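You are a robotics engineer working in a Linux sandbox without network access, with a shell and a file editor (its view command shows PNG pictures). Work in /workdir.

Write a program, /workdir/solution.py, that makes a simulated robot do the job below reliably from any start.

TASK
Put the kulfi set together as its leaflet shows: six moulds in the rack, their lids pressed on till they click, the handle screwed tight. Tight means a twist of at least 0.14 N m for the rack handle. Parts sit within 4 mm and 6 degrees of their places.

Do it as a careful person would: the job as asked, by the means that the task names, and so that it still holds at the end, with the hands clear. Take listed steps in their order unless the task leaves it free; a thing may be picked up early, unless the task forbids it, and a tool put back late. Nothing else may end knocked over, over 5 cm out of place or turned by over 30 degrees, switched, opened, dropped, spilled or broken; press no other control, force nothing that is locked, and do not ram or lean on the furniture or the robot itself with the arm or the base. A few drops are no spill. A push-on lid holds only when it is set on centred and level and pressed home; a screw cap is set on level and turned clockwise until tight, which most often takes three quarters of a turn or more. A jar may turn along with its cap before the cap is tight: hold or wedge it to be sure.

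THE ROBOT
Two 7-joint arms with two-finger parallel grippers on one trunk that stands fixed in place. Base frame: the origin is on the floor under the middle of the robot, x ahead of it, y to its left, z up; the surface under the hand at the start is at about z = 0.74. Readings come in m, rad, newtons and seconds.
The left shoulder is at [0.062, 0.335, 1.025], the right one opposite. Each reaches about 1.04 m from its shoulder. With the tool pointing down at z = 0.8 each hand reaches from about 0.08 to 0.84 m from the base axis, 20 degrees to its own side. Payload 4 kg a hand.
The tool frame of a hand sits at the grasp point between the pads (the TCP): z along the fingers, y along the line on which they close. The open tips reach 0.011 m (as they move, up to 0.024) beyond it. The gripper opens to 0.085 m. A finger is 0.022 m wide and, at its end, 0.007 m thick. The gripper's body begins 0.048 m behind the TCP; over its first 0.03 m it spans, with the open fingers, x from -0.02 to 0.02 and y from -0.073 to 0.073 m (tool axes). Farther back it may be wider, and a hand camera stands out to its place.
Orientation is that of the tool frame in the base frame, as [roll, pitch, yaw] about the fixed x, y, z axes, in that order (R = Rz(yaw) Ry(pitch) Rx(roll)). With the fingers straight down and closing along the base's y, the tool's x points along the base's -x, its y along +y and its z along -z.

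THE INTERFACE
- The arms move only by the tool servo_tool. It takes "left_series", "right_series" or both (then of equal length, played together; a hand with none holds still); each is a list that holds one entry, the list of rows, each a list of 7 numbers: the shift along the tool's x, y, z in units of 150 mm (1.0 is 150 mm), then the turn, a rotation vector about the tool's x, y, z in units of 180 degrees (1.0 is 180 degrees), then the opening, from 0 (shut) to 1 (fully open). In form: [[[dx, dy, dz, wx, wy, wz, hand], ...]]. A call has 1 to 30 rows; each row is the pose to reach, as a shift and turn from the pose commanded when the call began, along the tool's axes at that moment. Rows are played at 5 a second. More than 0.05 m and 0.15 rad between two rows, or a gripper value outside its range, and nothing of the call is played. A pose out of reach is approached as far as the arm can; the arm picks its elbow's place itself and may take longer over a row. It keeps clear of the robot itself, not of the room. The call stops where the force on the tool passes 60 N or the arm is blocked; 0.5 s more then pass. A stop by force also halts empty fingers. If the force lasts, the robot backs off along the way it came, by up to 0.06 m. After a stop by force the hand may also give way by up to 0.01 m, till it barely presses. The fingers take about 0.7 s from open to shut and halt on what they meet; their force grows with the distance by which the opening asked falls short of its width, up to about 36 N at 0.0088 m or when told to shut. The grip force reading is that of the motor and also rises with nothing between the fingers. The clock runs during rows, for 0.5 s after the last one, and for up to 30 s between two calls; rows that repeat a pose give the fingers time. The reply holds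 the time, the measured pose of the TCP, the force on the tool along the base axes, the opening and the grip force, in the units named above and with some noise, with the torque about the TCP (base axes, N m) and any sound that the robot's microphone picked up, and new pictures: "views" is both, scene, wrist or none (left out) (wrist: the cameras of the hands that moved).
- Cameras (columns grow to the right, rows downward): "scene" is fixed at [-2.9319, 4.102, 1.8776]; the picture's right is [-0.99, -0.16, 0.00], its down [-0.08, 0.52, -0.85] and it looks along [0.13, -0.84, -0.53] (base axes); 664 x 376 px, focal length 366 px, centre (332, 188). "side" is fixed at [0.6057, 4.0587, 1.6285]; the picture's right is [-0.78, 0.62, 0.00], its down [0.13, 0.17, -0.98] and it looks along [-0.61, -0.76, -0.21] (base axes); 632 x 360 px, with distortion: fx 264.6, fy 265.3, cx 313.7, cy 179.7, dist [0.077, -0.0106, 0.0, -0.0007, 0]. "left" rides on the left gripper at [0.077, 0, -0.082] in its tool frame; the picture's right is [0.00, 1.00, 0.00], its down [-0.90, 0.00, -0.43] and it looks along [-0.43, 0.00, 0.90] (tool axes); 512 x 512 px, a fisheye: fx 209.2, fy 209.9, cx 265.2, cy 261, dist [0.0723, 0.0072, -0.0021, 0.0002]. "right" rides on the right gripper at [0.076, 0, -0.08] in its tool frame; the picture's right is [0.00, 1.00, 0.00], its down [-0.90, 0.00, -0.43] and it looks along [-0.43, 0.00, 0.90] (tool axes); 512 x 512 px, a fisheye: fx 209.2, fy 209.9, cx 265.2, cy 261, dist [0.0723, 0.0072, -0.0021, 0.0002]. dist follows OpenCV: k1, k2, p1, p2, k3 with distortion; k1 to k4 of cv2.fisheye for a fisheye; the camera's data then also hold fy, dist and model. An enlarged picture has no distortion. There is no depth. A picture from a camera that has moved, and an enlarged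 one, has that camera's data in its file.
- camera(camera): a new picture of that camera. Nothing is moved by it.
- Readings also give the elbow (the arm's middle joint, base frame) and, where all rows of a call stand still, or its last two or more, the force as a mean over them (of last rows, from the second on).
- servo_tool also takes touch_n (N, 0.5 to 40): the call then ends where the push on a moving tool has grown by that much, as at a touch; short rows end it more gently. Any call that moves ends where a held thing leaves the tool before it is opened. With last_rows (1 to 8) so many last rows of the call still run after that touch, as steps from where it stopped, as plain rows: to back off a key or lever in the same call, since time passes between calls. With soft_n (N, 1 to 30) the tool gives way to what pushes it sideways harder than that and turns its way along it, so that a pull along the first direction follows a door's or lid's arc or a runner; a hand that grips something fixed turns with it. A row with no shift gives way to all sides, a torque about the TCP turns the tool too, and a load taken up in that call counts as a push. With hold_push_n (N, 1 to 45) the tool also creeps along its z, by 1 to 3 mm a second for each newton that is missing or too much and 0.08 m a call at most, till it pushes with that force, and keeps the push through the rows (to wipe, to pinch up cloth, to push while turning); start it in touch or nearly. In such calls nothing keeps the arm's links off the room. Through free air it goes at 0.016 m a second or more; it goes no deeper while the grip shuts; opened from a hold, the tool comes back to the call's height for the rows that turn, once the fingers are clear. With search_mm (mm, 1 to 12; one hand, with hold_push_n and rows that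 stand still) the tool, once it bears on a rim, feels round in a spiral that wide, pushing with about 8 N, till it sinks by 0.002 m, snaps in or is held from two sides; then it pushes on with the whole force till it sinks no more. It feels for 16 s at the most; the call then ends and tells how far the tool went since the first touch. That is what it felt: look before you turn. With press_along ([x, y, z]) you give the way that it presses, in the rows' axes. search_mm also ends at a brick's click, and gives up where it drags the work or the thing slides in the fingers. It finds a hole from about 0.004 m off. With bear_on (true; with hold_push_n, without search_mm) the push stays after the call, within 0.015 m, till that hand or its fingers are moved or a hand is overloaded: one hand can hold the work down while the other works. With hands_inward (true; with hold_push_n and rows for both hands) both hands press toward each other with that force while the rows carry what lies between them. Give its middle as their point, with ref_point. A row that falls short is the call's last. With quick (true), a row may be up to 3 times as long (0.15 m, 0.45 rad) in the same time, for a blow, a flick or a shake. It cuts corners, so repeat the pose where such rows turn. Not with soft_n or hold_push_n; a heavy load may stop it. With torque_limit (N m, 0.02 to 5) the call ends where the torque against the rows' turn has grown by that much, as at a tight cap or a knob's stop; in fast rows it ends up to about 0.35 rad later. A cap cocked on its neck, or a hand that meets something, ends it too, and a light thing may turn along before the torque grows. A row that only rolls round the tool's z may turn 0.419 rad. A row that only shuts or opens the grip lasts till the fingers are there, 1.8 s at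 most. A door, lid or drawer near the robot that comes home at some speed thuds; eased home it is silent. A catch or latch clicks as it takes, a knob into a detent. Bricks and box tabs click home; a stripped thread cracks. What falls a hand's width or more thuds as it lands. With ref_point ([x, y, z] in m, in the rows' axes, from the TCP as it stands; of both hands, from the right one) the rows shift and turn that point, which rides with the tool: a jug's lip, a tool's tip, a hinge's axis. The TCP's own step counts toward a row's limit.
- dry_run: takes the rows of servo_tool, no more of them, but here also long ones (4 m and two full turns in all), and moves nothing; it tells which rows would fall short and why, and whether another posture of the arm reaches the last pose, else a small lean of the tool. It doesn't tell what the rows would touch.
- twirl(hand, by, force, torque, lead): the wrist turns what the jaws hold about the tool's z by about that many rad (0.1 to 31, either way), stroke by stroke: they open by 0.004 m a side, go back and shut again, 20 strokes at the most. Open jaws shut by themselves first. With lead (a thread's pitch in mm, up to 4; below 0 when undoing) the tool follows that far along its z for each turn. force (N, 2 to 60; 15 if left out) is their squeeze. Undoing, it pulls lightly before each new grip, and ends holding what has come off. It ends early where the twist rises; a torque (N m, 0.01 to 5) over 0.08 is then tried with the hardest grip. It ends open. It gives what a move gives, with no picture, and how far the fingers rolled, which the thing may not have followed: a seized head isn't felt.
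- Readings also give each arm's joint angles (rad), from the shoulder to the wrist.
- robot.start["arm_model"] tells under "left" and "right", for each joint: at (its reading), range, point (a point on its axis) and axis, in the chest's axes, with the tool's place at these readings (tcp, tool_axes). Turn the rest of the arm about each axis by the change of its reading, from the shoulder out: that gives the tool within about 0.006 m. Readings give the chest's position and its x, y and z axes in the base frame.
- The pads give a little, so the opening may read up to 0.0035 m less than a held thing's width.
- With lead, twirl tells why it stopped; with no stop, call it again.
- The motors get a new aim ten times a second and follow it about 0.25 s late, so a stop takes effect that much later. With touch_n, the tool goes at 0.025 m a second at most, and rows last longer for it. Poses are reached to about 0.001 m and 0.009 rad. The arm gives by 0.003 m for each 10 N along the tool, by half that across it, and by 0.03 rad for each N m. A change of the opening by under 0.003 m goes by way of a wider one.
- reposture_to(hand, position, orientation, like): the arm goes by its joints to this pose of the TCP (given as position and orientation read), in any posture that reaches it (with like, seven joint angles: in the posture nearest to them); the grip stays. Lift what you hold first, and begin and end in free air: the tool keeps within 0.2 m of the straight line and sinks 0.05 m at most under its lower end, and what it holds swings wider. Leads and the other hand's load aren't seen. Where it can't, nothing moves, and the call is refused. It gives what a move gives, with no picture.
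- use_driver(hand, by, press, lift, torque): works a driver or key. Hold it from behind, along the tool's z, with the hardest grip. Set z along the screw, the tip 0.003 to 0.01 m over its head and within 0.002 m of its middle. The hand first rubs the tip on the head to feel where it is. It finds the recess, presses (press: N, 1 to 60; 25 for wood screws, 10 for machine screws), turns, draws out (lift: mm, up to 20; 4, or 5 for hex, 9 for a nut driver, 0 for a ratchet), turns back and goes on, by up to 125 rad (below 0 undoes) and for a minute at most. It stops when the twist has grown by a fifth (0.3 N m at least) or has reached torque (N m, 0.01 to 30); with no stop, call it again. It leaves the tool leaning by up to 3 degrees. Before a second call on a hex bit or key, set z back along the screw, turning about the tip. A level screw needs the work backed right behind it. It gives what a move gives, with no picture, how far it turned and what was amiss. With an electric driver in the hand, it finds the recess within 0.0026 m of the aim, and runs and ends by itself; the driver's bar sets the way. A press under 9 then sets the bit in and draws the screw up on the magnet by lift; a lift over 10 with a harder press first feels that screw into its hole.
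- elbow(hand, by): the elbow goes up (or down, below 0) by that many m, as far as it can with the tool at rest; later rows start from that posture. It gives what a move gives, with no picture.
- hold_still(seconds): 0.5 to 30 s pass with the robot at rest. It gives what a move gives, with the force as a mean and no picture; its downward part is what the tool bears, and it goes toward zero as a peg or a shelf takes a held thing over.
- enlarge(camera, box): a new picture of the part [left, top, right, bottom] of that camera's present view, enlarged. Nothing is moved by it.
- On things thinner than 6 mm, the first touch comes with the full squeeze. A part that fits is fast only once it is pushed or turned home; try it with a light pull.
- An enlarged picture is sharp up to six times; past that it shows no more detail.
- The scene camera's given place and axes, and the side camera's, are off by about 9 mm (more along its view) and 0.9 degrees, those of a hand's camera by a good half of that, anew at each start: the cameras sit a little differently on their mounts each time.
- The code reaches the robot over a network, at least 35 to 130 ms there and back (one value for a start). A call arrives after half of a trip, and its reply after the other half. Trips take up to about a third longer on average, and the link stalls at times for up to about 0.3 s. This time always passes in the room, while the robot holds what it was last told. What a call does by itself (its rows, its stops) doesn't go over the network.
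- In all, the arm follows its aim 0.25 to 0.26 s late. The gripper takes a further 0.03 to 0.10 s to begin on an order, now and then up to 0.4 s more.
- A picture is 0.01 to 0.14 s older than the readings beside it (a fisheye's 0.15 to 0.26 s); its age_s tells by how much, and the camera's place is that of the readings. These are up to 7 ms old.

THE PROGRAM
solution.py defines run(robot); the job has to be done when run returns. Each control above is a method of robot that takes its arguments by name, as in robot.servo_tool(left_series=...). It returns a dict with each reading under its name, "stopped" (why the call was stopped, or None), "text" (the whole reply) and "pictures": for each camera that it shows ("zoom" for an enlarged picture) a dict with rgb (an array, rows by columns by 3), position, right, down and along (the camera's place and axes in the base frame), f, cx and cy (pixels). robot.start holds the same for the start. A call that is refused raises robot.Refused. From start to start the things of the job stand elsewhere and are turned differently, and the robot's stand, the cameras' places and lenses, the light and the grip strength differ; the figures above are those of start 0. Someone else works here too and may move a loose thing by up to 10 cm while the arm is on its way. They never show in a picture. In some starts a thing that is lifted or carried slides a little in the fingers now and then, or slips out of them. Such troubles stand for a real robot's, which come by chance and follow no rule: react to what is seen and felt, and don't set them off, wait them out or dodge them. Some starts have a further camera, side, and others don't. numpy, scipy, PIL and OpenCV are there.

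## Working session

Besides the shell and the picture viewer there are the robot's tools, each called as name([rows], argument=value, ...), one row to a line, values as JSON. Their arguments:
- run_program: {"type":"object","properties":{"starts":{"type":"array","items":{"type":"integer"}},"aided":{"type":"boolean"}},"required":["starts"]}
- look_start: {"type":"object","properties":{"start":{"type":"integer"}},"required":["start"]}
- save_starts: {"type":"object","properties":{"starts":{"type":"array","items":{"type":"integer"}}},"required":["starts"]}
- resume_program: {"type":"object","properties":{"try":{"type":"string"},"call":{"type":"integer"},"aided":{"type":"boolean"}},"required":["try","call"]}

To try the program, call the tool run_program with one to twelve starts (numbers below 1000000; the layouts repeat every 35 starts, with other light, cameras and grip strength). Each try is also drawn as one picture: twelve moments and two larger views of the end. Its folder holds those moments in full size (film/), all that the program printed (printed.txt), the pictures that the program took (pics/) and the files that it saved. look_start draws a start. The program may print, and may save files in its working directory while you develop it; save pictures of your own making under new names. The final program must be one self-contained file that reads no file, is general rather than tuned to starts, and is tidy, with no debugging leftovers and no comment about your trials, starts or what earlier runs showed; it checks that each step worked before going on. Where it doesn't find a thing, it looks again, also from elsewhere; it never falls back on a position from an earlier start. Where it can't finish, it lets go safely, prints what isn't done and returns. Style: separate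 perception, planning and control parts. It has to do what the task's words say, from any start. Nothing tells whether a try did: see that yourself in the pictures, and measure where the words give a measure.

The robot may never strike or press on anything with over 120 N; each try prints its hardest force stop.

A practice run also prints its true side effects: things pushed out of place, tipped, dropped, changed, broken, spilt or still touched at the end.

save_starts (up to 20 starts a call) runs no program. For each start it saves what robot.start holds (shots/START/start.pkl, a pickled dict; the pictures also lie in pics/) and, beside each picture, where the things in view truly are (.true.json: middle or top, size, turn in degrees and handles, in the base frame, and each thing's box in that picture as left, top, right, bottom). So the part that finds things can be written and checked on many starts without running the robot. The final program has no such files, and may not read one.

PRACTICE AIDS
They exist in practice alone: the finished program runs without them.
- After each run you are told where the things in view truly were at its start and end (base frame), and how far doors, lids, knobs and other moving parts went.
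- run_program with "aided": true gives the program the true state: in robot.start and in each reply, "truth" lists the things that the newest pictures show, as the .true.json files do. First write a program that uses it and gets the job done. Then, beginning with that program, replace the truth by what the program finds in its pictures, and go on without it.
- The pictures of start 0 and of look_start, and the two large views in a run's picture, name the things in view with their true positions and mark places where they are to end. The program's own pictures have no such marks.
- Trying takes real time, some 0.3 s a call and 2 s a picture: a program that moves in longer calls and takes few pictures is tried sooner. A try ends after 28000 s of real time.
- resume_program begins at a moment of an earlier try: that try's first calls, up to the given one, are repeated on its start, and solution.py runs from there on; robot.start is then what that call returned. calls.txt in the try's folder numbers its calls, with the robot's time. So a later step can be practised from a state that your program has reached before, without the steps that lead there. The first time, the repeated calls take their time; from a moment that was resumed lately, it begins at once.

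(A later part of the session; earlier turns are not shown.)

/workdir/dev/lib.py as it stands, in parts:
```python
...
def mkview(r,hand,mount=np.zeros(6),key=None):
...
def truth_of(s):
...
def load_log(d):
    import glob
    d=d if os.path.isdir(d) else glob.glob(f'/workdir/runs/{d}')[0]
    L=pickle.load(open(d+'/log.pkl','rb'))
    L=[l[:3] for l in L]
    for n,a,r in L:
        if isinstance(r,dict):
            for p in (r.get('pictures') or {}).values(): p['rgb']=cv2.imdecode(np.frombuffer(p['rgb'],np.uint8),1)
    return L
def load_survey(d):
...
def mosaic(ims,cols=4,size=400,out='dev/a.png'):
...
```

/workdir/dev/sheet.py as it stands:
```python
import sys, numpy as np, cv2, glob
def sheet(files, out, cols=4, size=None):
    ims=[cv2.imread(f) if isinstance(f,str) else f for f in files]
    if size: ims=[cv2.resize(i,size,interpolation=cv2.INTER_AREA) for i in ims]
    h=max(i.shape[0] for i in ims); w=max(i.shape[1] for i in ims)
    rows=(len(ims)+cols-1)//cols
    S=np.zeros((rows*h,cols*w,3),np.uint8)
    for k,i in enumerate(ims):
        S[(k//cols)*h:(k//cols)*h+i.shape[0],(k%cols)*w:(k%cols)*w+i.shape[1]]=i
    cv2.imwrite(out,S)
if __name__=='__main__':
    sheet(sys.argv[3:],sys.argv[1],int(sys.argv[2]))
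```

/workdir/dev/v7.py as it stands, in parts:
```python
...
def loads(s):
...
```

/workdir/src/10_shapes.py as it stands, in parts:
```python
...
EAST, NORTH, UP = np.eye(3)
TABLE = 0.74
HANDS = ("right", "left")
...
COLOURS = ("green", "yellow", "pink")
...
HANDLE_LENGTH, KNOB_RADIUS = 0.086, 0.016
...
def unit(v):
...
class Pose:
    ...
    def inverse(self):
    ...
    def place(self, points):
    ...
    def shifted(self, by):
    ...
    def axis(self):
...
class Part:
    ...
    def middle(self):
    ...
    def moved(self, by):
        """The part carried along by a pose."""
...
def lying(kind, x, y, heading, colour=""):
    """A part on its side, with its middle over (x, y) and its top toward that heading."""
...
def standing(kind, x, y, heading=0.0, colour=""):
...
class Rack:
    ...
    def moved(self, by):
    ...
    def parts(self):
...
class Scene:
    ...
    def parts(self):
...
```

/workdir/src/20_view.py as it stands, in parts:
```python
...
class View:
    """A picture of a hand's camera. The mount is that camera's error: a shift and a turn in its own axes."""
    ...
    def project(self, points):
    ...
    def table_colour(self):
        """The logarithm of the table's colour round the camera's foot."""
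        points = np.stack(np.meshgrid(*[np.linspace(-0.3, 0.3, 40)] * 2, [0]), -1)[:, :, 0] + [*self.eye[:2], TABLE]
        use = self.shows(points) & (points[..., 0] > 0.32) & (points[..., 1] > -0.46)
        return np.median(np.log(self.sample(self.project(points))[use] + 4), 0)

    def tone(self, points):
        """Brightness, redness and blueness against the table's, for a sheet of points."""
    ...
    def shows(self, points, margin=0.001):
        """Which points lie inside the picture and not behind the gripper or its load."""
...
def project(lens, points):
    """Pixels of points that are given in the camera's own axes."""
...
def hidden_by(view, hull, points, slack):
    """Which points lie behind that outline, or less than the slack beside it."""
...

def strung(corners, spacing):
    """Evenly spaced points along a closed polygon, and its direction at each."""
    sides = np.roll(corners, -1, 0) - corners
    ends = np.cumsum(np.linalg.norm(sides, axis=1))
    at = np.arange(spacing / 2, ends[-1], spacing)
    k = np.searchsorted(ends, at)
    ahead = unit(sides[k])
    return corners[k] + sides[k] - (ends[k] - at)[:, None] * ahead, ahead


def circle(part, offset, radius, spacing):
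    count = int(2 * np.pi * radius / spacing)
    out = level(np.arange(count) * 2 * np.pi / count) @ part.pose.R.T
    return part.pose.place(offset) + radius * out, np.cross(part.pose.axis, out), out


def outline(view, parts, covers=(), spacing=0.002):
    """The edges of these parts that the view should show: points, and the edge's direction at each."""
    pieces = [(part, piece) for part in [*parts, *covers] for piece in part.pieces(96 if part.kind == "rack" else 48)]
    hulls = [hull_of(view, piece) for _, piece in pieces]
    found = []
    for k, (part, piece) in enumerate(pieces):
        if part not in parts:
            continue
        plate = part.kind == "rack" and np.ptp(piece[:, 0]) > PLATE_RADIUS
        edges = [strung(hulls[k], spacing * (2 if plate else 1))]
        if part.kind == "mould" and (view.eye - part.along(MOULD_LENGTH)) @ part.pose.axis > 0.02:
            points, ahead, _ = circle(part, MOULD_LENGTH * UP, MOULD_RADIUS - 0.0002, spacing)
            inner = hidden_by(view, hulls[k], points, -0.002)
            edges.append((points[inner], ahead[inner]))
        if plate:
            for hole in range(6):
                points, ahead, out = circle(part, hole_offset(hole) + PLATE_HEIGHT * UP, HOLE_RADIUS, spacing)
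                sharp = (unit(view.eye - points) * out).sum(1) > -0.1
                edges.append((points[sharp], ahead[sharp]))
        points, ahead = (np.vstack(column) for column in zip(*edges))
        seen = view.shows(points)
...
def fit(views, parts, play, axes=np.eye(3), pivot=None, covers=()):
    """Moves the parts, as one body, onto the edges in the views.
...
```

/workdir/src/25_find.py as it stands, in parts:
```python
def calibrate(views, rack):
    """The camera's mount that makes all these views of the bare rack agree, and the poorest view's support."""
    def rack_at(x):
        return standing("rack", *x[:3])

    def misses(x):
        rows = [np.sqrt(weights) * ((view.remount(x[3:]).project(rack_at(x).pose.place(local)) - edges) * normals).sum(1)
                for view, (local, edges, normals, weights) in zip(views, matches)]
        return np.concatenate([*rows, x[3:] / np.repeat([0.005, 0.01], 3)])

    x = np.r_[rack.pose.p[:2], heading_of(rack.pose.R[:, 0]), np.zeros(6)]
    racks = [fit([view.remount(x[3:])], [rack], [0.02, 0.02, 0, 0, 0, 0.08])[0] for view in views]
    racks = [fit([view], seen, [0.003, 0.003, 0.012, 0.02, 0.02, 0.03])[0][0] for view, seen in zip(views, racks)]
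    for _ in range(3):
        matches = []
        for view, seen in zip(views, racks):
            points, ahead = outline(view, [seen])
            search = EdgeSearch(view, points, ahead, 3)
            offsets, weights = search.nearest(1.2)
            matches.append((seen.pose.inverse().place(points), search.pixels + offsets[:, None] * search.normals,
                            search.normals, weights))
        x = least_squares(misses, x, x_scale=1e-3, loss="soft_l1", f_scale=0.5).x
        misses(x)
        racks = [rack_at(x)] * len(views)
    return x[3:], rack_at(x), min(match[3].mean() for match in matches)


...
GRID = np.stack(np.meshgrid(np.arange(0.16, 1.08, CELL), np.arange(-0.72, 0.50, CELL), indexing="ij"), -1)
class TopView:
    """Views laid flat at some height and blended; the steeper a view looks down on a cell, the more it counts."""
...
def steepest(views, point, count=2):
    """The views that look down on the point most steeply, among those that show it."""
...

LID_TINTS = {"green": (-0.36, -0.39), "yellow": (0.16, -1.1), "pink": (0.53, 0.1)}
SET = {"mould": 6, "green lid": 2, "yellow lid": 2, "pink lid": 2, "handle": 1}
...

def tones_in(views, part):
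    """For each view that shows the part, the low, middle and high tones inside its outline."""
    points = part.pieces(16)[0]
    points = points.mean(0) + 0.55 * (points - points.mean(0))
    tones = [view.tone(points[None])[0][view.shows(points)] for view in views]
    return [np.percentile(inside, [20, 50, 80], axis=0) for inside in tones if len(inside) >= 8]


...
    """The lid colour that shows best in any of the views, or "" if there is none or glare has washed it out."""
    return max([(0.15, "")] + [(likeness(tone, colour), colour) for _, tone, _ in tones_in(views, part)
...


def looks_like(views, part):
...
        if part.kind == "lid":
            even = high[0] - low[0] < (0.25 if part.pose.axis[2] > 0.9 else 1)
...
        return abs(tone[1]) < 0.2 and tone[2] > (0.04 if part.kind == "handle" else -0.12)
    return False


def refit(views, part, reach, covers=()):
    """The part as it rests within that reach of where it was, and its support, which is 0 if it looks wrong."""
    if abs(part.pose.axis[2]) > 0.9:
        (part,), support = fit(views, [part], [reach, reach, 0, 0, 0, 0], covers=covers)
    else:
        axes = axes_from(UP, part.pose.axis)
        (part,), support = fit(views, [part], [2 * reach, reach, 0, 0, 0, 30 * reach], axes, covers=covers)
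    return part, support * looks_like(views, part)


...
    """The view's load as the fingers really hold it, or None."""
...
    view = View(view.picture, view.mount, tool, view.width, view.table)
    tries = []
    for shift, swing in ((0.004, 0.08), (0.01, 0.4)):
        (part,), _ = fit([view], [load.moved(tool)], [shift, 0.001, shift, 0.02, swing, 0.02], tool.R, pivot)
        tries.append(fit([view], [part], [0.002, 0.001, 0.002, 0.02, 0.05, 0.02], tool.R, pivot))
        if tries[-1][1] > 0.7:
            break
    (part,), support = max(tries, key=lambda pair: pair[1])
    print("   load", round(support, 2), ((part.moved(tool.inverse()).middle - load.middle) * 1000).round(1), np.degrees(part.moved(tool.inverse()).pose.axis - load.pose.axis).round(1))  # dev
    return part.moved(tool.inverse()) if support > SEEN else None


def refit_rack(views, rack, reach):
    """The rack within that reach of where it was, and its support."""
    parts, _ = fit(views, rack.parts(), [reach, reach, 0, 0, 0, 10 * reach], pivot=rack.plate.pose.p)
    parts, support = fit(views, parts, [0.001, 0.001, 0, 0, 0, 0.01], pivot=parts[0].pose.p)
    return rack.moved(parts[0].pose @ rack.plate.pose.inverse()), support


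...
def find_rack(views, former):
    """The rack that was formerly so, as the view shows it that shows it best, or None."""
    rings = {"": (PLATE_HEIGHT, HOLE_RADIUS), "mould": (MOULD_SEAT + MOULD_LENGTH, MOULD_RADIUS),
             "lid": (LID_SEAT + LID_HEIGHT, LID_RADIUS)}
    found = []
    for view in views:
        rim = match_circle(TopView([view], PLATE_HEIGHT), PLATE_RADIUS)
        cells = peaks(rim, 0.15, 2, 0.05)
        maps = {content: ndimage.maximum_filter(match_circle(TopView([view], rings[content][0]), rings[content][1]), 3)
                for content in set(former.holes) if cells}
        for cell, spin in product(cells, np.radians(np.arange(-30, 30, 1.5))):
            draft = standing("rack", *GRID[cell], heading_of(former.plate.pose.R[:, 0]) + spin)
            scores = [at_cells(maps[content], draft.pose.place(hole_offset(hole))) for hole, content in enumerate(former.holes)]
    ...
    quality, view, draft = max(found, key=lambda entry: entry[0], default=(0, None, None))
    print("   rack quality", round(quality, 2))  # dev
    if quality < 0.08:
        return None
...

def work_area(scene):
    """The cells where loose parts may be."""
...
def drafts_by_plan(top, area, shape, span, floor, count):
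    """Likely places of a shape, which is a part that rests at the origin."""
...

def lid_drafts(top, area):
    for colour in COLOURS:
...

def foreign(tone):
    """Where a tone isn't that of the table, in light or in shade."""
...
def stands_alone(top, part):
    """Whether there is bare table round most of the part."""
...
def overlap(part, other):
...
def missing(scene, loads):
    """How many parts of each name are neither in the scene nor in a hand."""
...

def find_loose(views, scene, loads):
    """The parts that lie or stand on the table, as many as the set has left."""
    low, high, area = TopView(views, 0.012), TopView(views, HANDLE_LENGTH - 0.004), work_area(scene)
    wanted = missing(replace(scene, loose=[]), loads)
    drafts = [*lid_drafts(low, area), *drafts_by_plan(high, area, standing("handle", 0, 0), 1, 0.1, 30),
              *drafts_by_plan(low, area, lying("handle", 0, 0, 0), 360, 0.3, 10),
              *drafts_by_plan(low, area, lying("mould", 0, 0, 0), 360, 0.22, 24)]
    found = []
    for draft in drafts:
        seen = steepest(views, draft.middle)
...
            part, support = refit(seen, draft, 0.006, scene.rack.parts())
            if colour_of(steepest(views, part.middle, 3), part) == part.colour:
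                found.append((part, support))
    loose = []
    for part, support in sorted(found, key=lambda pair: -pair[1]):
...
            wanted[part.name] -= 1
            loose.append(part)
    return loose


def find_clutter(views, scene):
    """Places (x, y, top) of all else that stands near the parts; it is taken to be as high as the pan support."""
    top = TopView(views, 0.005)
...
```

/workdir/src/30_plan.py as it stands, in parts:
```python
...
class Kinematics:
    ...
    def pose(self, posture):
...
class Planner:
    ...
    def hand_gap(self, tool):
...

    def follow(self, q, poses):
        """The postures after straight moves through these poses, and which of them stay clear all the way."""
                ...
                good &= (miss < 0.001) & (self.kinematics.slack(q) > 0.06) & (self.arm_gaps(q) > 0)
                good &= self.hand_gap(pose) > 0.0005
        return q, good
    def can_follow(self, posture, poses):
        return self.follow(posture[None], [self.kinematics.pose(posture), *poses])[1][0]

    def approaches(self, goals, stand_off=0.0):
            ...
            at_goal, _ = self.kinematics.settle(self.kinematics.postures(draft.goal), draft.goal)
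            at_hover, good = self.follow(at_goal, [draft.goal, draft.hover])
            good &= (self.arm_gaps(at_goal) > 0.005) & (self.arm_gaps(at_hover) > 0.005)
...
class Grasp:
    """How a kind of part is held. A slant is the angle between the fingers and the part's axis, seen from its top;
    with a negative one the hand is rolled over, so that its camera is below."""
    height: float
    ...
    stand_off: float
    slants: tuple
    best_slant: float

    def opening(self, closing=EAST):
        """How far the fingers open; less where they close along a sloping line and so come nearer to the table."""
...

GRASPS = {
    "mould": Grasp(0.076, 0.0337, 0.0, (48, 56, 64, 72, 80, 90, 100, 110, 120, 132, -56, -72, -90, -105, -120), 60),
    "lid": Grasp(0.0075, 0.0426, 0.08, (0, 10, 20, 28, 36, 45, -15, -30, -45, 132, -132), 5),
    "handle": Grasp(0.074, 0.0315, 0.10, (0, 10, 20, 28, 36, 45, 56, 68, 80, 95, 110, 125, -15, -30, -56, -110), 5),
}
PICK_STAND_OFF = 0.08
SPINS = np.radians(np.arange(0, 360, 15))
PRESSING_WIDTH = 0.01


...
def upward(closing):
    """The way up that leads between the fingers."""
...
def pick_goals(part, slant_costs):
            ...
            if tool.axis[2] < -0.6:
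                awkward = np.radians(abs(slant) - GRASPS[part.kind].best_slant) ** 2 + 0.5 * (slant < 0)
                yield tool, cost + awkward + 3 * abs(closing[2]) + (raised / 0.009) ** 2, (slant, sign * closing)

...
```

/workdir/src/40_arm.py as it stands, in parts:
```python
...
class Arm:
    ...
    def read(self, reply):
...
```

View /workdir/dev/a.png

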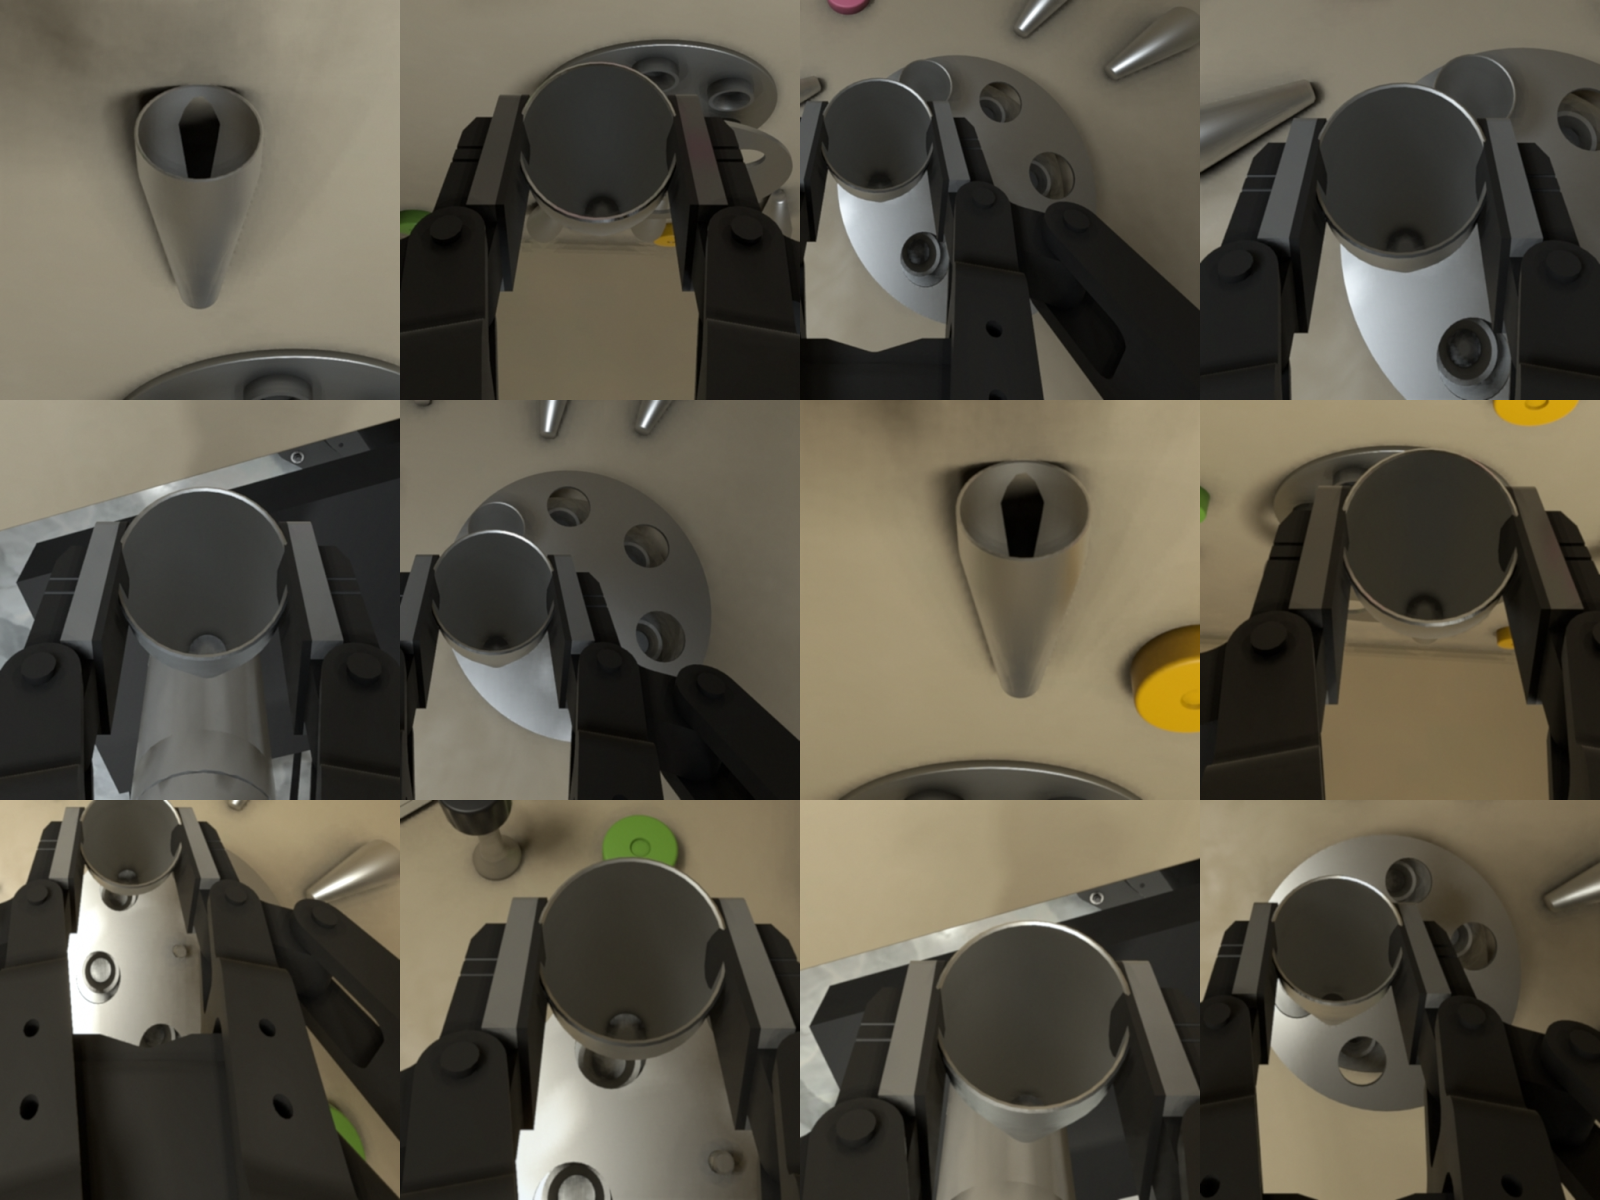

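```bash
cd /workdir && python - <<'EOF'
s=open('dev/lib.py').read()
s=s.replace("    L=[l[:3] for l in L]\n","""    L=[l[:3] for l in L]; last={}
    for n,a,r in L:
        if isinstance(r,dict):
            for k,v in last.items(): r.setdefault(k,v)
            last={k:v for k,v in r.items() if k.startswith(('left_','right_'))}
""")
open('dev/lib.py','w').write(s)
EOF
python dev/v7.py
```

```text
numpy/_core/fromnumeric.py:3860: RuntimeWarning: Mean of empty slice.
  return _methods._mean(a, axis=axis, dtype=dtype,
numpy/_core/_methods.py:136: RuntimeWarning: invalid value encountered in divide
  ret = um.true_divide(
```

View /workdir/dev/a.png

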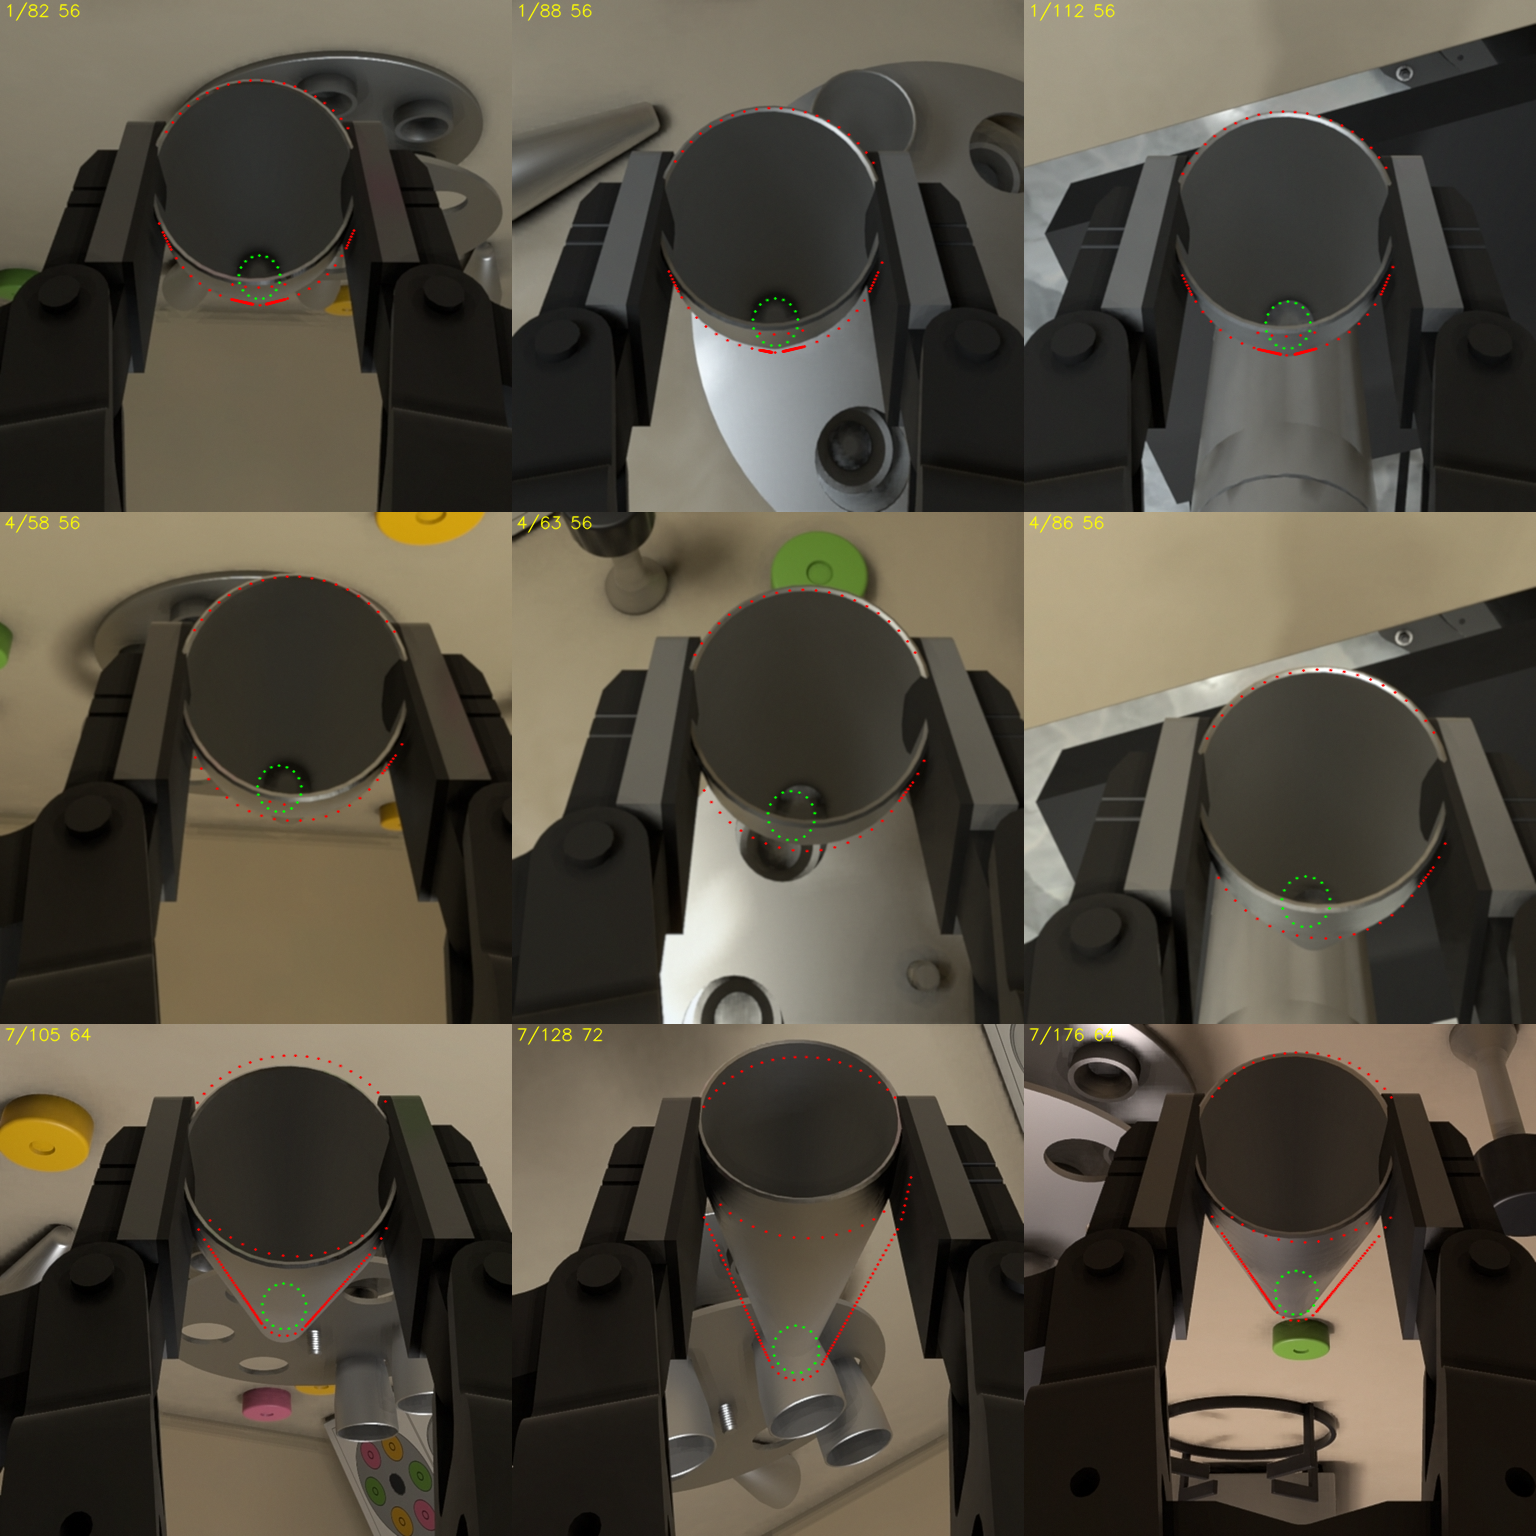

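```bash
cd /workdir && cat > dev/v8.py <<'EOF'
from lib import *
import re,lib
s=7
L=load_log(f'013_start{s}'); txt=open(f'runs/013_start{s}/printed.txt').read()
M={h:np.array(re.search(r'mount '+h+r' \[(.*?)\]',txt).group(1).split(),float)/1000 for h in HANDS}
cams=[(i,a['camera'],r) for i,(n,a,r) in enumerate(L) if n=='camera']
print([i for i,_,_ in cams])
groups=[];run=[]
for c in cams:
    if run and (L[c[0]+1][0]=='enlarge'): 
        if len(run)>=5: groups.append(run)
        run=[]
    elif L[c[0]+1][0]!='enlarge':
        run.append(c)
        if len(run)==6: groups.append(run); run=[]
ims=[]
for g in groups[1:5]:
    V=[mkview(r,h,M[h]) for i,h,r in g]
    part=standing('lid',0.527,0.139,colour='green'); seen=steepest(V,part.middle)
    print([i for i,_,_ in g],[np.round(t,2).tolist() for t in tones_in(seen,part)],looks_like(seen,part),colour_of(steepest(V,part.middle,3),part),refit(seen,part,0.006)[1])
    low=TopView(V,0.012)
    print('   alone',stands_alone(low,part),[d.middle[:2] for d in lid_drafts(low,np.ones(GRID.shape[:2])) if d.colour=='green'])
    for v in seen:
        u=v.project(part.middle).astype(int); im=cv2.copyMakeBorder(v.picture['rgb'][...,::-1],50,50,50,50,0)[u[1]:u[1]+100,u[0]:u[0]+100]
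        ims.append(cv2.resize(im,None,fx=3,fy=3,interpolation=cv2.INTER_CUBIC))
n,a,r=[l for l in L if l[0]=='enlarge'][-1]
first=mkview(L[0][2],'left'); v=mkview(r,'left',M['left']); v.table=first.table
part=standing('lid',0.755,0.169,colour='pink'); print([np.round(t,2).tolist() for t in tones_in([v],part)],colour_of([v],part))
ims.append(r['pictures']['zoom']['rgb'][...,::-1])
mosaic(ims,5,300)
EOF
python dev/v8.py 2>&1 | grep -v "Warn\|return\|ret ="
```

```text
[32, 35, 38, 42, 45, 48, 75, 98, 121, 145, 149, 152, 155, 159, 162, 165, 192, 216, 238, 241, 244, 248, 251, 254, 257, 260, 263, 267, 270, 273, 299, 321, 343, 366]
[149, 152, 155, 159, 162, 165] [[[0.02, -0.27, -0.14], [0.05, -0.26, -0.12], [0.1, -0.25, -0.08]]] True  0.7538379419734953
   alone True [array([ 0.354, -0.138]), array([ 0.902, -0.406]), array([ 0.948, -0.196]), array([ 0.928, -0.278]), array([ 0.904, -0.334]), array([ 0.91, -0.36])]
[238, 241, 244, 248, 251, 254] [[[0.04, -0.26, -0.12], [0.06, -0.26, -0.1], [0.07, -0.25, -0.09]], [[-0.08, -0.38, -0.45], [-0.02, -0.36, -0.41], [-0.0, -0.34, -0.39]]] True green 0.7622180071636994
   alone True [array([ 0.726, -0.074]), array([ 0.614, -0.146]), array([ 0.95 , -0.206]), array([ 0.944, -0.276]), array([ 0.906, -0.338]), array([ 0.904, -0.412])]
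[257, 260, 263, 267, 270, 273] [[[0.02, -0.27, -0.14], [0.05, -0.26, -0.12], [0.09, -0.25, -0.08]]] True  0.8405180159195306
   alone True [array([ 0.604, -0.15 ]), array([ 0.722, -0.072]), array([ 0.95 , -0.282]), array([ 0.904, -0.384]), array([ 0.926, -0.346]), array([ 0.936, -0.204])]
[[[-0.32, 0.39, 0.07], [-0.19, 0.45, 0.09], [-0.06, 0.48, 0.1]]] pink
```

View /workdir/dev/a.png

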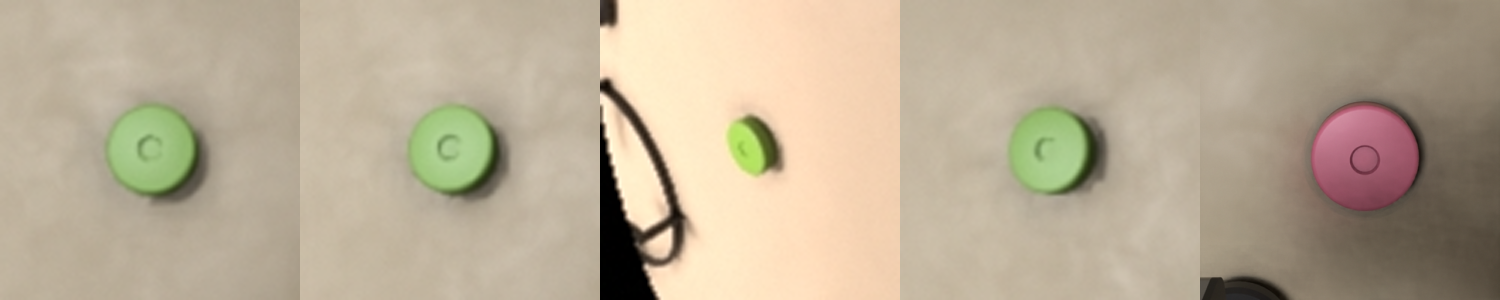

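```bash
cd /workdir && cat > dev/v9.py <<'EOF'
from lib import *
rows={}
for s in (1,3,8,10,12,19):
    V,w=load_survey(f'01[2]_start{s}'); T=truth_of(s)
    for t in T:
        if t['name'].endswith('mould lid') or 'crown' in t['name'] or 'ring' in t['name']:
            part=standing('lid',*t['centre'][:2]); 
            for v in steepest(V,part.middle,3):
                for lo,m,hi in tones_in([v],part):
                    r,b=m[1:]-[-0.09,0.2]
                    rows.setdefault(t['name'],[]).append((np.degrees(np.arctan2(r,-b)),np.hypot(r,b),hi[0]-lo[0]))
            if 'brass' in t['name']: print(s,t['size'],fit(steepest(V,part.middle),[part],[.01,.01,0,0,0,0])[1])
for k,v in rows.items():
    v=np.array(v); v=v[v[:,1].argsort()]
    print(k,len(v),' '.join('%.0f/%.2f'%tuple(x[:2]) for x in v)); print('    spread',np.percentile(v[:,2],[0,50,90,100]).round(2))
EOF
python dev/v9.py 2>&1 | grep -v "Warn\|return\|ret ="
```

```text
green mould lid 33 -31/0.36 -31/0.40 -29/0.41 -29/0.47 -25/0.50 -24/0.54 -25/0.54 -27/0.62 -24/0.62 -23/0.69 -25/0.69 -24/0.70 -26/0.70 -24/0.72 -22/0.72 -23/0.74 -24/0.75 -23/0.75 -24/0.75 -22/0.75 -21/0.76 -24/0.77 -24/0.77 -20/0.77 -21/0.78 -23/0.79 -22/0.82 -24/0.82 -21/0.82 -21/0.82 -21/0.84 -20/0.85 -20/0.85
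    spread [0.03 0.08 0.13 0.27]
yellow mould lid 34 1/0.36 18/0.63 15/0.68 15/0.69 13/1.05 9/1.11 12/1.12 12/1.18 10/1.29 9/1.31 11/1.33 10/1.39 10/1.44 10/1.48 9/1.50 10/1.51 11/1.56 9/1.58 9/1.74 9/1.74 9/1.79 9/1.82 8/1.82 9/1.83 9/1.94 8/1.95 8/1.97 8/1.99 10/2.05 8/2.07 8/2.08 8/2.09 8/2.11 9/2.16
    spread [0.03 0.1  0.18 0.29]
pink mould lid 33 86/0.20 84/0.41 78/0.45 85/0.46 74/0.46 72/0.47 76/0.48 81/0.49 80/0.52 78/0.52 80/0.54 79/0.55 78/0.57 80/0.60 80/0.60 81/0.61 80/0.61 82/0.62 80/0.62 79/0.62 79/0.64 80/0.64 78/0.64 80/0.65 79/0.65 76/0.65 78/0.65 76/0.66 78/0.66 77/0.67 78/0.68 74/0.70 74/0.71
    spread [0.02 0.05 0.1  0.12]
crown cover 12 36/0.02 66/0.02 54/0.03 52/0.04 30/0.05 44/0.07 40/0.08 48/0.08 37/0.08 44/0.08 36/0.09 38/0.11
    spread [0.03 0.05 0.26 0.27]
```

```bash
cd /workdir && python - <<'EOF'
def sub(path, pairs):
    s=open(path).read()
    for a,b in pairs:
        if isinstance(a,tuple):
            i=s.index(a[0]); j=s.index(a[1],i); s=s[:i]+b+s[j:]
        else:
            assert a in s,a
            s=s.replace(a,b)
    open(path,'w').write(s)
open('dev/sub.py','w').write('''def sub(path, pairs):
    s=open(path).read()
    for a,b in pairs:
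        if isinstance(a,tuple):
            i=s.index(a[0]); j=s.index(a[1],i) if a[1] else len(s); s=s[:i]+b+s[j:]
        else:
            assert a in s,a
            s=s.replace(a,b)
    open(path,'w').write(s)
''')
sub('src/20_view.py',[
(('def strung','def circle'),'''def strung(corners, spacing, sight=UP):
    """Points along a closed polygon, evenly spaced as seen along a line of sight, and its direction at each."""
    sides = np.roll(corners, -1, 0) - corners
    lengths = np.linalg.norm(np.cross(sides, sight), axis=1)
    ends = np.cumsum(lengths)
    at = np.arange(spacing / 2, ends[-1], spacing)
    k = np.searchsorted(ends, at)
    return corners[k] + sides[k] * (1 - (ends[k] - at) / lengths[k])[:, None], unit(sides[k])


'''),
("edges = [strung(hulls[k], spacing * (2 if plate else 1))]","edges = [strung(hulls[k], spacing * (2 if plate else 1), unit(piece.mean(0) - view.eye))]"),
("inner = hidden_by(view, hulls[k], points, -0.002)","inner = hidden_by(view, hulls[k], points, -0.0012)"),
("MOULD_RADIUS - 0.0002, spacing","MOULD_RADIUS - 0.0004, spacing"),
("        points = np.stack(np.meshgrid(*[np.linspace(-0.3, 0.3, 40)] * 2, [0]), -1)[:, :, 0] + [*self.eye[:2], TABLE]\n        use = self.shows(points) & (points[..., 0] > 0.32) & (points[..., 1] > -0.46)\n",
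 "        points = np.stack(np.meshgrid(*[np.linspace(-0.3, 0.3, 40)] * 2, [0]), -1)[:, :, 0] + [*self.eye[:2], TABLE]\n        use = self.shows(points) & (points[..., 0] > 0.32) & (points[..., 1] > -0.46)\n        if use.sum() < 20:\n            return np.median(np.log(self.image + 4), (0, 1))\n"),
])
sub('src/25_find.py',[
(('LID_TINTS =','def tones_in'),'''WHITE = (-0.09, 0.2)    # the redness and blueness of white against the table
LID_HUES = {"green": (-0.45, 0.12), "yellow": (0.15, 0.2), "pink": (1.38, 0.1)}    # each with its least strength
SET = {"mould": 6, "green lid": 2, "yellow lid": 2, "pink lid": 2, "handle": 1}
SEEN = 0.38    # a part counts as seen where this share of its outline lies on edges


def likeness(tone, colour):
    """How clearly a tone has a lid's hue, which glare leaves as it is; less than 0 where it doesn't."""
    (hue, least), (red, blue) = LID_HUES[colour], tone[1:] - WHITE
    return red * np.sin(hue) - blue * np.cos(hue) - 3 * abs(red * np.cos(hue) + blue * np.sin(hue)) - least


'''),
(('def colour_of','def refit('),'''def colour_of(views, part):
    """The lid colour that shows best inside the part's outline in any of the views, or ""."""
    return max([(0, "")] + [(likeness(tone, colour), colour) for _, tone, _ in tones_in(views, part)
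                            for colour in COLOURS])[1]


def looks_like(views, part):
    """Whether the tones inside a part's outline fit its kind: even and of no other colour, or grey."""
    for low, tone, high in tones_in(views, part)[:1]:
        if part.kind == "lid":
            even = high[0] - low[0] < (0.5 if part.pose.axis[2] > 0.9 else 1.5)
            return even and colour_of(views, part) in ("", part.colour)
        return abs(tone[1]) < 0.2 and tone[2] > (0.04 if part.kind == "handle" else -0.12)
    return False


'''),
(('def refit_load','def refit_rack'),'''def refit_load(view):
    """The view's load as the fingers really hold it, or None. It counts as slid only where that fits clearly better."""
    tool, load, pivot = view.tool, view.load, view.tool.place(0.013 * UP)
    view = View(view.picture, view.mount, tool, view.width, view.table)
    tries = []
    for shift, swing, doubt in ((0.003, 0.04, 0), (0.008, 0.15, 0.06), (0.012, 0.5, 0.12)):
        (part,), _ = fit([view], [load.moved(tool)], [shift, 0.0015, shift, 0.02, swing, 0.02], tool.R, pivot)
        (part,), support = fit([view], [part], [0.001, 0.001, 0.001, 0.01, 0.02, 0.01], tool.R, pivot)
        tries.append((support - doubt, part.moved(tool.inverse())))
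        if support > 0.85:
            break
    support, part = max(tries, key=lambda pair: pair[0])
    print("   load", np.round([t[0] for t in tries], 2), ((part.middle - load.middle) * 1000).round(1), np.degrees(part.pose.axis - load.pose.axis).round(1))  # dev
    return part if support > SEEN else None


'''),
(('    print("   rack quality"','def work_area'),'''    if draft is None:
        return None
    rack, support = refit_rack([view], former.moved(draft.pose @ former.plate.pose.inverse()), 0.004)
    print("   rack quality", round(quality, 2), round(support, 2))  # dev
    return rack if quality > 0.15 and support > SEEN else None


'''),
(('def lid_drafts','def foreign'),''),
(('def find_loose','def find_clutter'),'''def find_loose(views, scene, loads):
    """The parts that lie or stand on the table, as many as the set has left."""
    low, high, area = TopView(views, 0.013), TopView(views, HANDLE_LENGTH - 0.004), work_area(scene)
    wanted = missing(replace(scene, loose=[]), loads)
    searches = [(low, standing("lid", 0, 0), 1, 0.2, 16), (low, lying("lid", 0, 0, 0), 180, 0.3, 10),
                (high, standing("handle", 0, 0), 1, 0.1, 30), (low, lying("handle", 0, 0, 0), 360, 0.3, 10),
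                (low, lying("mould", 0, 0, 0), 360, 0.22, 24)]
    drafts = [draft for top, shape, *limits in searches if any(shape.kind in name for name in wanted)
              for draft in drafts_by_plan(top, area, shape, *limits)]
    found = []
    for draft in scene.loose + drafts:
        seen = steepest(views, draft.middle, 3)
        draft = replace(draft, colour=colour_of(seen, draft) if draft.kind == "lid" else "")
        if draft.name in wanted and stands_alone(low, draft) and looks_like(seen, draft):
            found.append(refit(seen[:2], draft, 0.006, scene.rack.parts()))
    loose = []
    for part, support in sorted(found, key=lambda pair: -pair[1]):
        print("     ", part.name, part.middle.round(3), round(support, 2)) if support > .3 and globals().get("VERB") else 0  # dev
        if support > 0.5 and wanted[part.name] and not any(overlap(part, other) for other in loose):
            wanted[part.name] -= 1
            loose.append(part)
    return loose


'''),
('''            points, ahead = outline(view, [seen])
''','''            points, ahead = outline(view, [seen])
            if len(points) < 50:
                return x[3:], rack, 0.0
'''),
])
sub('src/30_plan.py',[
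(('    slants: tuple','    def opening'),'''    slants: dict

'''),
('''    with a negative one the hand is rolled over, so that its camera is below."""''','''    with a negative one the hand is rolled over, so that its camera is below. Each slant comes with a cost."""'''),
(('GRASPS = {','PICK_STAND_OFF'),'''GRASPS = {
    "mould": Grasp(0.076, 0.0337, 0.0, {48: 2, 56: 1.5, 64: 0, 72: 0, 80: 0.1, 90: 0.2, 100: 0.3, 110: 0.5, 120: 0.8, 132: 1.2,
                                        -56: 0.6, -72: 0.6, -90: 0.7, -105: 0.9, -120: 1.3}),
    "lid": Grasp(0.0075, 0.0426, 0.08, {0: 0, 10: 0, 20: 0.1, 28: 0.2, 36: 0.3, 45: 0.5, 132: 1,
                                        -15: 0.6, -30: 0.8, -45: 1, -132: 1.5}),
    "handle": Grasp(0.074, 0.0315, 0.10, {0: 0, 10: 0, 20: 0.1, 28: 0.2, 36: 0.3, 45: 0.5, 56: 0.8, 68: 1.2, 80: 1.5, 95: 2,
                                          110: 2, 125: 2, -15: 0.6, -30: 0.8, -56: 1.3, -110: 2.5}),
}
'''),
('''                awkward = np.radians(abs(slant) - GRASPS[part.kind].best_slant) ** 2 + 0.5 * (slant < 0)
                yield tool, cost + awkward + 3''','''                yield tool, cost + 3'''),
('''    def follow(self, q, poses):''','''    def follow(self, q, poses, margin=0.002):'''),
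('''good &= self.hand_gap(pose) > 0.0005''','''good &= self.hand_gap(pose) > margin'''),
('''[self.kinematics.pose(posture), *poses])[1][0]''','''[self.kinematics.pose(posture), *poses], 0.0003)[1][0]'''),
('''            at_hover, good = self.follow(at_goal, [draft.goal, draft.hover])''','''            entry = draft.goal.shifted(0.03 * upward(draft.goal.R[:, 1]))
            at_hover, good = self.follow(at_goal, [draft.goal, entry, draft.hover])'''),
])
EOF
cat > dev/v10.py <<'EOF'
from v7 import *
for s in (1,4,7):
    for v in loads(s):
        print(v.tag,v.slant,end=''); refit_load(v)
EOF
python dev/v10.py 2>&1 | grep -v "Warn\|return\|ret ="; sed -i '$d' dev/v2.py
(V=1 python dev/v2.py 8 10 12 > /tmp/a.txt 2>&1 & V=1 python dev/v2.py 1 3 19 > /tmp/b.txt 2>&1; wait); cat /tmp/a.txt /tmp/b.txt | grep -v "mould \[\|Warn"
```

```text
1/59 56   load [0.84 0.79] [-1.5 -0.8  2.1] [-0.3 -0.2 -0.4]
1/64 56   load [0.75 0.69 0.52] [-0.9 -0.8  1.7] [0.1 0.1 0.1]
1/82 56   load [0.71 0.72 0.55] [-0.6 -0.1  9.8] [-4.3 -0.4 -5.6]
1/88 56   load [0.78 0.75 0.69] [-2.4 -0.4  3. ] [-0.2 -0.4 -0.3]
1/112 56   load [0.75 0.65 0.56] [-2.8  0.   2.6] [ 0.1 -0.5  0.2]
1/117 56   load [0.81 0.71 0.62] [-2.8 -0.1  2.7] [ 0.2 -0.5  0.3]
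1/140 56   load [0.69 0.61 0.51] [-0.9 -0.3 -0.4] [ 0.6 -0.3  0.9]
1/145 56   load [0.81 0.76 0.62] [-3.  -0.1  2. ] [ 0.6 -0.5  1. ]
1/168 56   load [0.75 0.62 0.52] [-3.1 -0.5  1.4] [ 1.1 -0.5  1.6]
1/173 56   load [0.81 0.75 0.61] [-3.5 -0.3  1.6] [ 1.1 -0.7  1.7]
4/58 56   load [0.75 0.64 0.63] [-0.2  0.5  1.6] [-0.6 -0.8 -0.9]
4/63 56   load [0.76 0.68 0.59] [0.4 1.  1.5] [-0.6 -1.2 -0.8]
4/86 56   load [0.65 0.53 0.52] [-0.2  0.5 -1.6] [ 1.4 -1.2  2.3]
4/91 56   load [0.73 0.59 0.51] [ 0.   0.8 -1.4] [ 1.4 -1.4  2.2]
4/114 56   load [0.5  0.55 0.5 ] [-1.8  0.5 12.3] [-4.5 -0.2 -5.9]
4/119 56   load [0.51 0.53 0.47] [-2.   0.4 11.9] [-4.6  0.1 -5.9]
4/142 56   load [0.45 0.53 0.36] [-1.8  0.3 14.3] [-6.1  0.1 -7.6]
4/147 56   load [0.47 0.53 0.43] [-0.5  0.5 13.1] [-6.2  0.1 -7.7]
7/59 56   load [0.78 0.66 0.59] [-0.1 -1.   1. ] [-0.6  0.3 -0.9]
7/64 56   load [0.76 0.74 0.61] [-1.5 -1.2  2. ] [-0.3  0.6 -0.4]
7/82 56   load [0.84 0.69 0.73] [-0.4 -1.3  0.6] [-0.1  0.2 -0.2]
7/87 56   load [0.75 0.68 0.64] [-2.  -1.5  2.5] [-0.2  0.1 -0.2]
7/105 64   load [0.89] [-1.6 -0.6 -0.7] [-0.1 -0.1 -0.2]
7/110 64   load [0.81 0.75 0.68] [-1.6 -0.7 -0.6] [-0.1 -0.2 -0.2]
7/128 72   load [0.46 0.72 0.63] [-0.3 -0.7  6.8] [0.1 0.3 0.3]
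7/133 72   load [0.6  0.73 0.68] [-0.1 -1.   7.2] [0.1 0.4 0.3]
7/176 64   load [0.84 0.79] [-0.8 -1.4  1.6] [-0.1  0.  -0.2]
7/181 64   load [0.8  0.74 0.66] [-0.3 -1.1  2.3] [-0.2  0.  -0.3]
7/199 72   load [0.8  0.71 0.68] [ 0.9 -2.1  1.5] [-0.1  1.1 -0.2]
7/204 72   load [0.48 0.51 0.44] [-0.6 -2.3  7. ] [-1.   1.8 -2.8]
   rack quality 0.58 0.86
      yellow lid [0.779 0.114 0.747] 0.77
      handle [ 0.752 -0.128  0.783] 0.76
      green lid [0.362 0.068 0.747] 0.74
      green lid [ 0.564 -0.164  0.747] 0.71
      yellow lid [ 0.673 -0.455  0.747] 0.71
      pink lid [ 0.818 -0.092  0.747] 0.7
      pink lid [ 0.64  -0.382  0.747] 0.67
      yellow lid [0.758 0.27  0.747] 0.46
8 [ 0.872 -0.204] 9.2 24.1 1.4 {} r0.3 m3.5 l2.2 h1.4 l0.7 l1.1 l1.1 l2.5 m1.3 l0.8 m1.8 m3.4 m1.0 m2.1 212
   rack quality 0.57 0.87
      green lid [0.542 0.041 0.747] 0.86
      yellow lid [0.534 0.145 0.747] 0.84
      handle [ 0.857 -0.163  0.783] 0.83
      yellow lid [ 0.893 -0.409  0.747] 0.82
      green lid [ 0.507 -0.048  0.747] 0.81
      pink lid [0.641 0.185 0.747] 0.8
      pink lid [ 0.564 -0.426  0.747] 0.77
      yellow lid [0.853 0.325 0.747] 0.53
10 [ 0.932 -0.072] 8.0 20.4 1.8 {} r0.4 l0.5 l0.6 h1.2 l1.8 l0.9 l0.5 m0.5 l0.9 m0.2 m0.9 m0.7 m1.1 m0.8 42
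   rack quality 0.6 0.85
      green lid [ 0.551 -0.538  0.747] 0.85
      green lid [0.351 0.115 0.747] 0.84
      handle [ 0.486 -0.197  0.783] 0.82
      yellow lid [0.705 0.082 0.747] 0.8
      yellow lid [ 0.82  -0.402  0.747] 0.79
      pink lid [ 0.761 -0.512  0.747] 0.72
      pink lid [ 0.376 -0.15   0.747] 0.65
      handle [0.72  0.146 0.783] 0.37
12 [ 0.876 -0.21 ] 8.0 20.3 1.9 {} r0.8 l0.9 l0.7 m0.6 h0.2 l0.6 l1.4 m0.7 l2.3 m0.8 m0.8 m0.3 l1.2 m1.8 278
   rack quality 0.69 0.89
      green lid [ 0.361 -0.458  0.747] 0.88
      yellow lid [ 0.644 -0.476  0.747] 0.84
      green lid [0.395 0.056 0.747] 0.81
      yellow lid [0.696 0.091 0.747] 0.8
      handle [0.657 0.185 0.783] 0.78
      pink lid [0.533 0.099 0.747] 0.69
      pink lid [ 0.753 -0.256  0.747] 0.62
1 [ 0.818 -0.21 ] 9.0 23.3 1.6 {} r1.4 l1.8 m1.2 l1.1 l1.0 l0.7 h0.6 m6.0 m1.2 m1.5 m1.1 l0.7 l1.8 m0.3 158
   rack quality 0.51 0.83
      handle [ 0.784 -0.085  0.783] 0.85
      green lid [0.805 0.072 0.747] 0.82
      yellow lid [ 0.436 -0.326  0.747] 0.8
      pink lid [0.698 0.172 0.747] 0.78
      yellow lid [0.805 0.181 0.747] 0.77
      green lid [ 0.747 -0.407  0.747] 0.77
      pink lid [ 0.763 -0.28   0.747] 0.64
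3 [ 0.852 -0.148] 8.2 22.0 1.4 {} r0.5 h0.4 l1.7 l0.5 m0.7 m0.5 l0.8 l2.5 l1.5 m0.4 m0.6 m0.7 l1.4 m2.6 86
   rack quality 0.54 0.83
      green lid [ 0.531 -0.194  0.747] 0.87
      handle [ 0.528 -0.013  0.783] 0.87
      pink lid [0.818 0.14  0.747] 0.83
      green lid [0.66  0.139 0.747] 0.82
      yellow lid [ 0.667 -0.398  0.747] 0.8
      yellow lid [0.566 0.17  0.747] 0.8
      pink lid [ 0.577 -0.43   0.747] 0.77
19 [ 0.906 -0.112] 8.2 20.3 1.5 {} r1.0 l0.7 h1.2 l2.2 l1.0 m1.3 l0.7 l1.0 m0.3 m1.0 l1.7 m0.6 m0.7 m0.4 66
```

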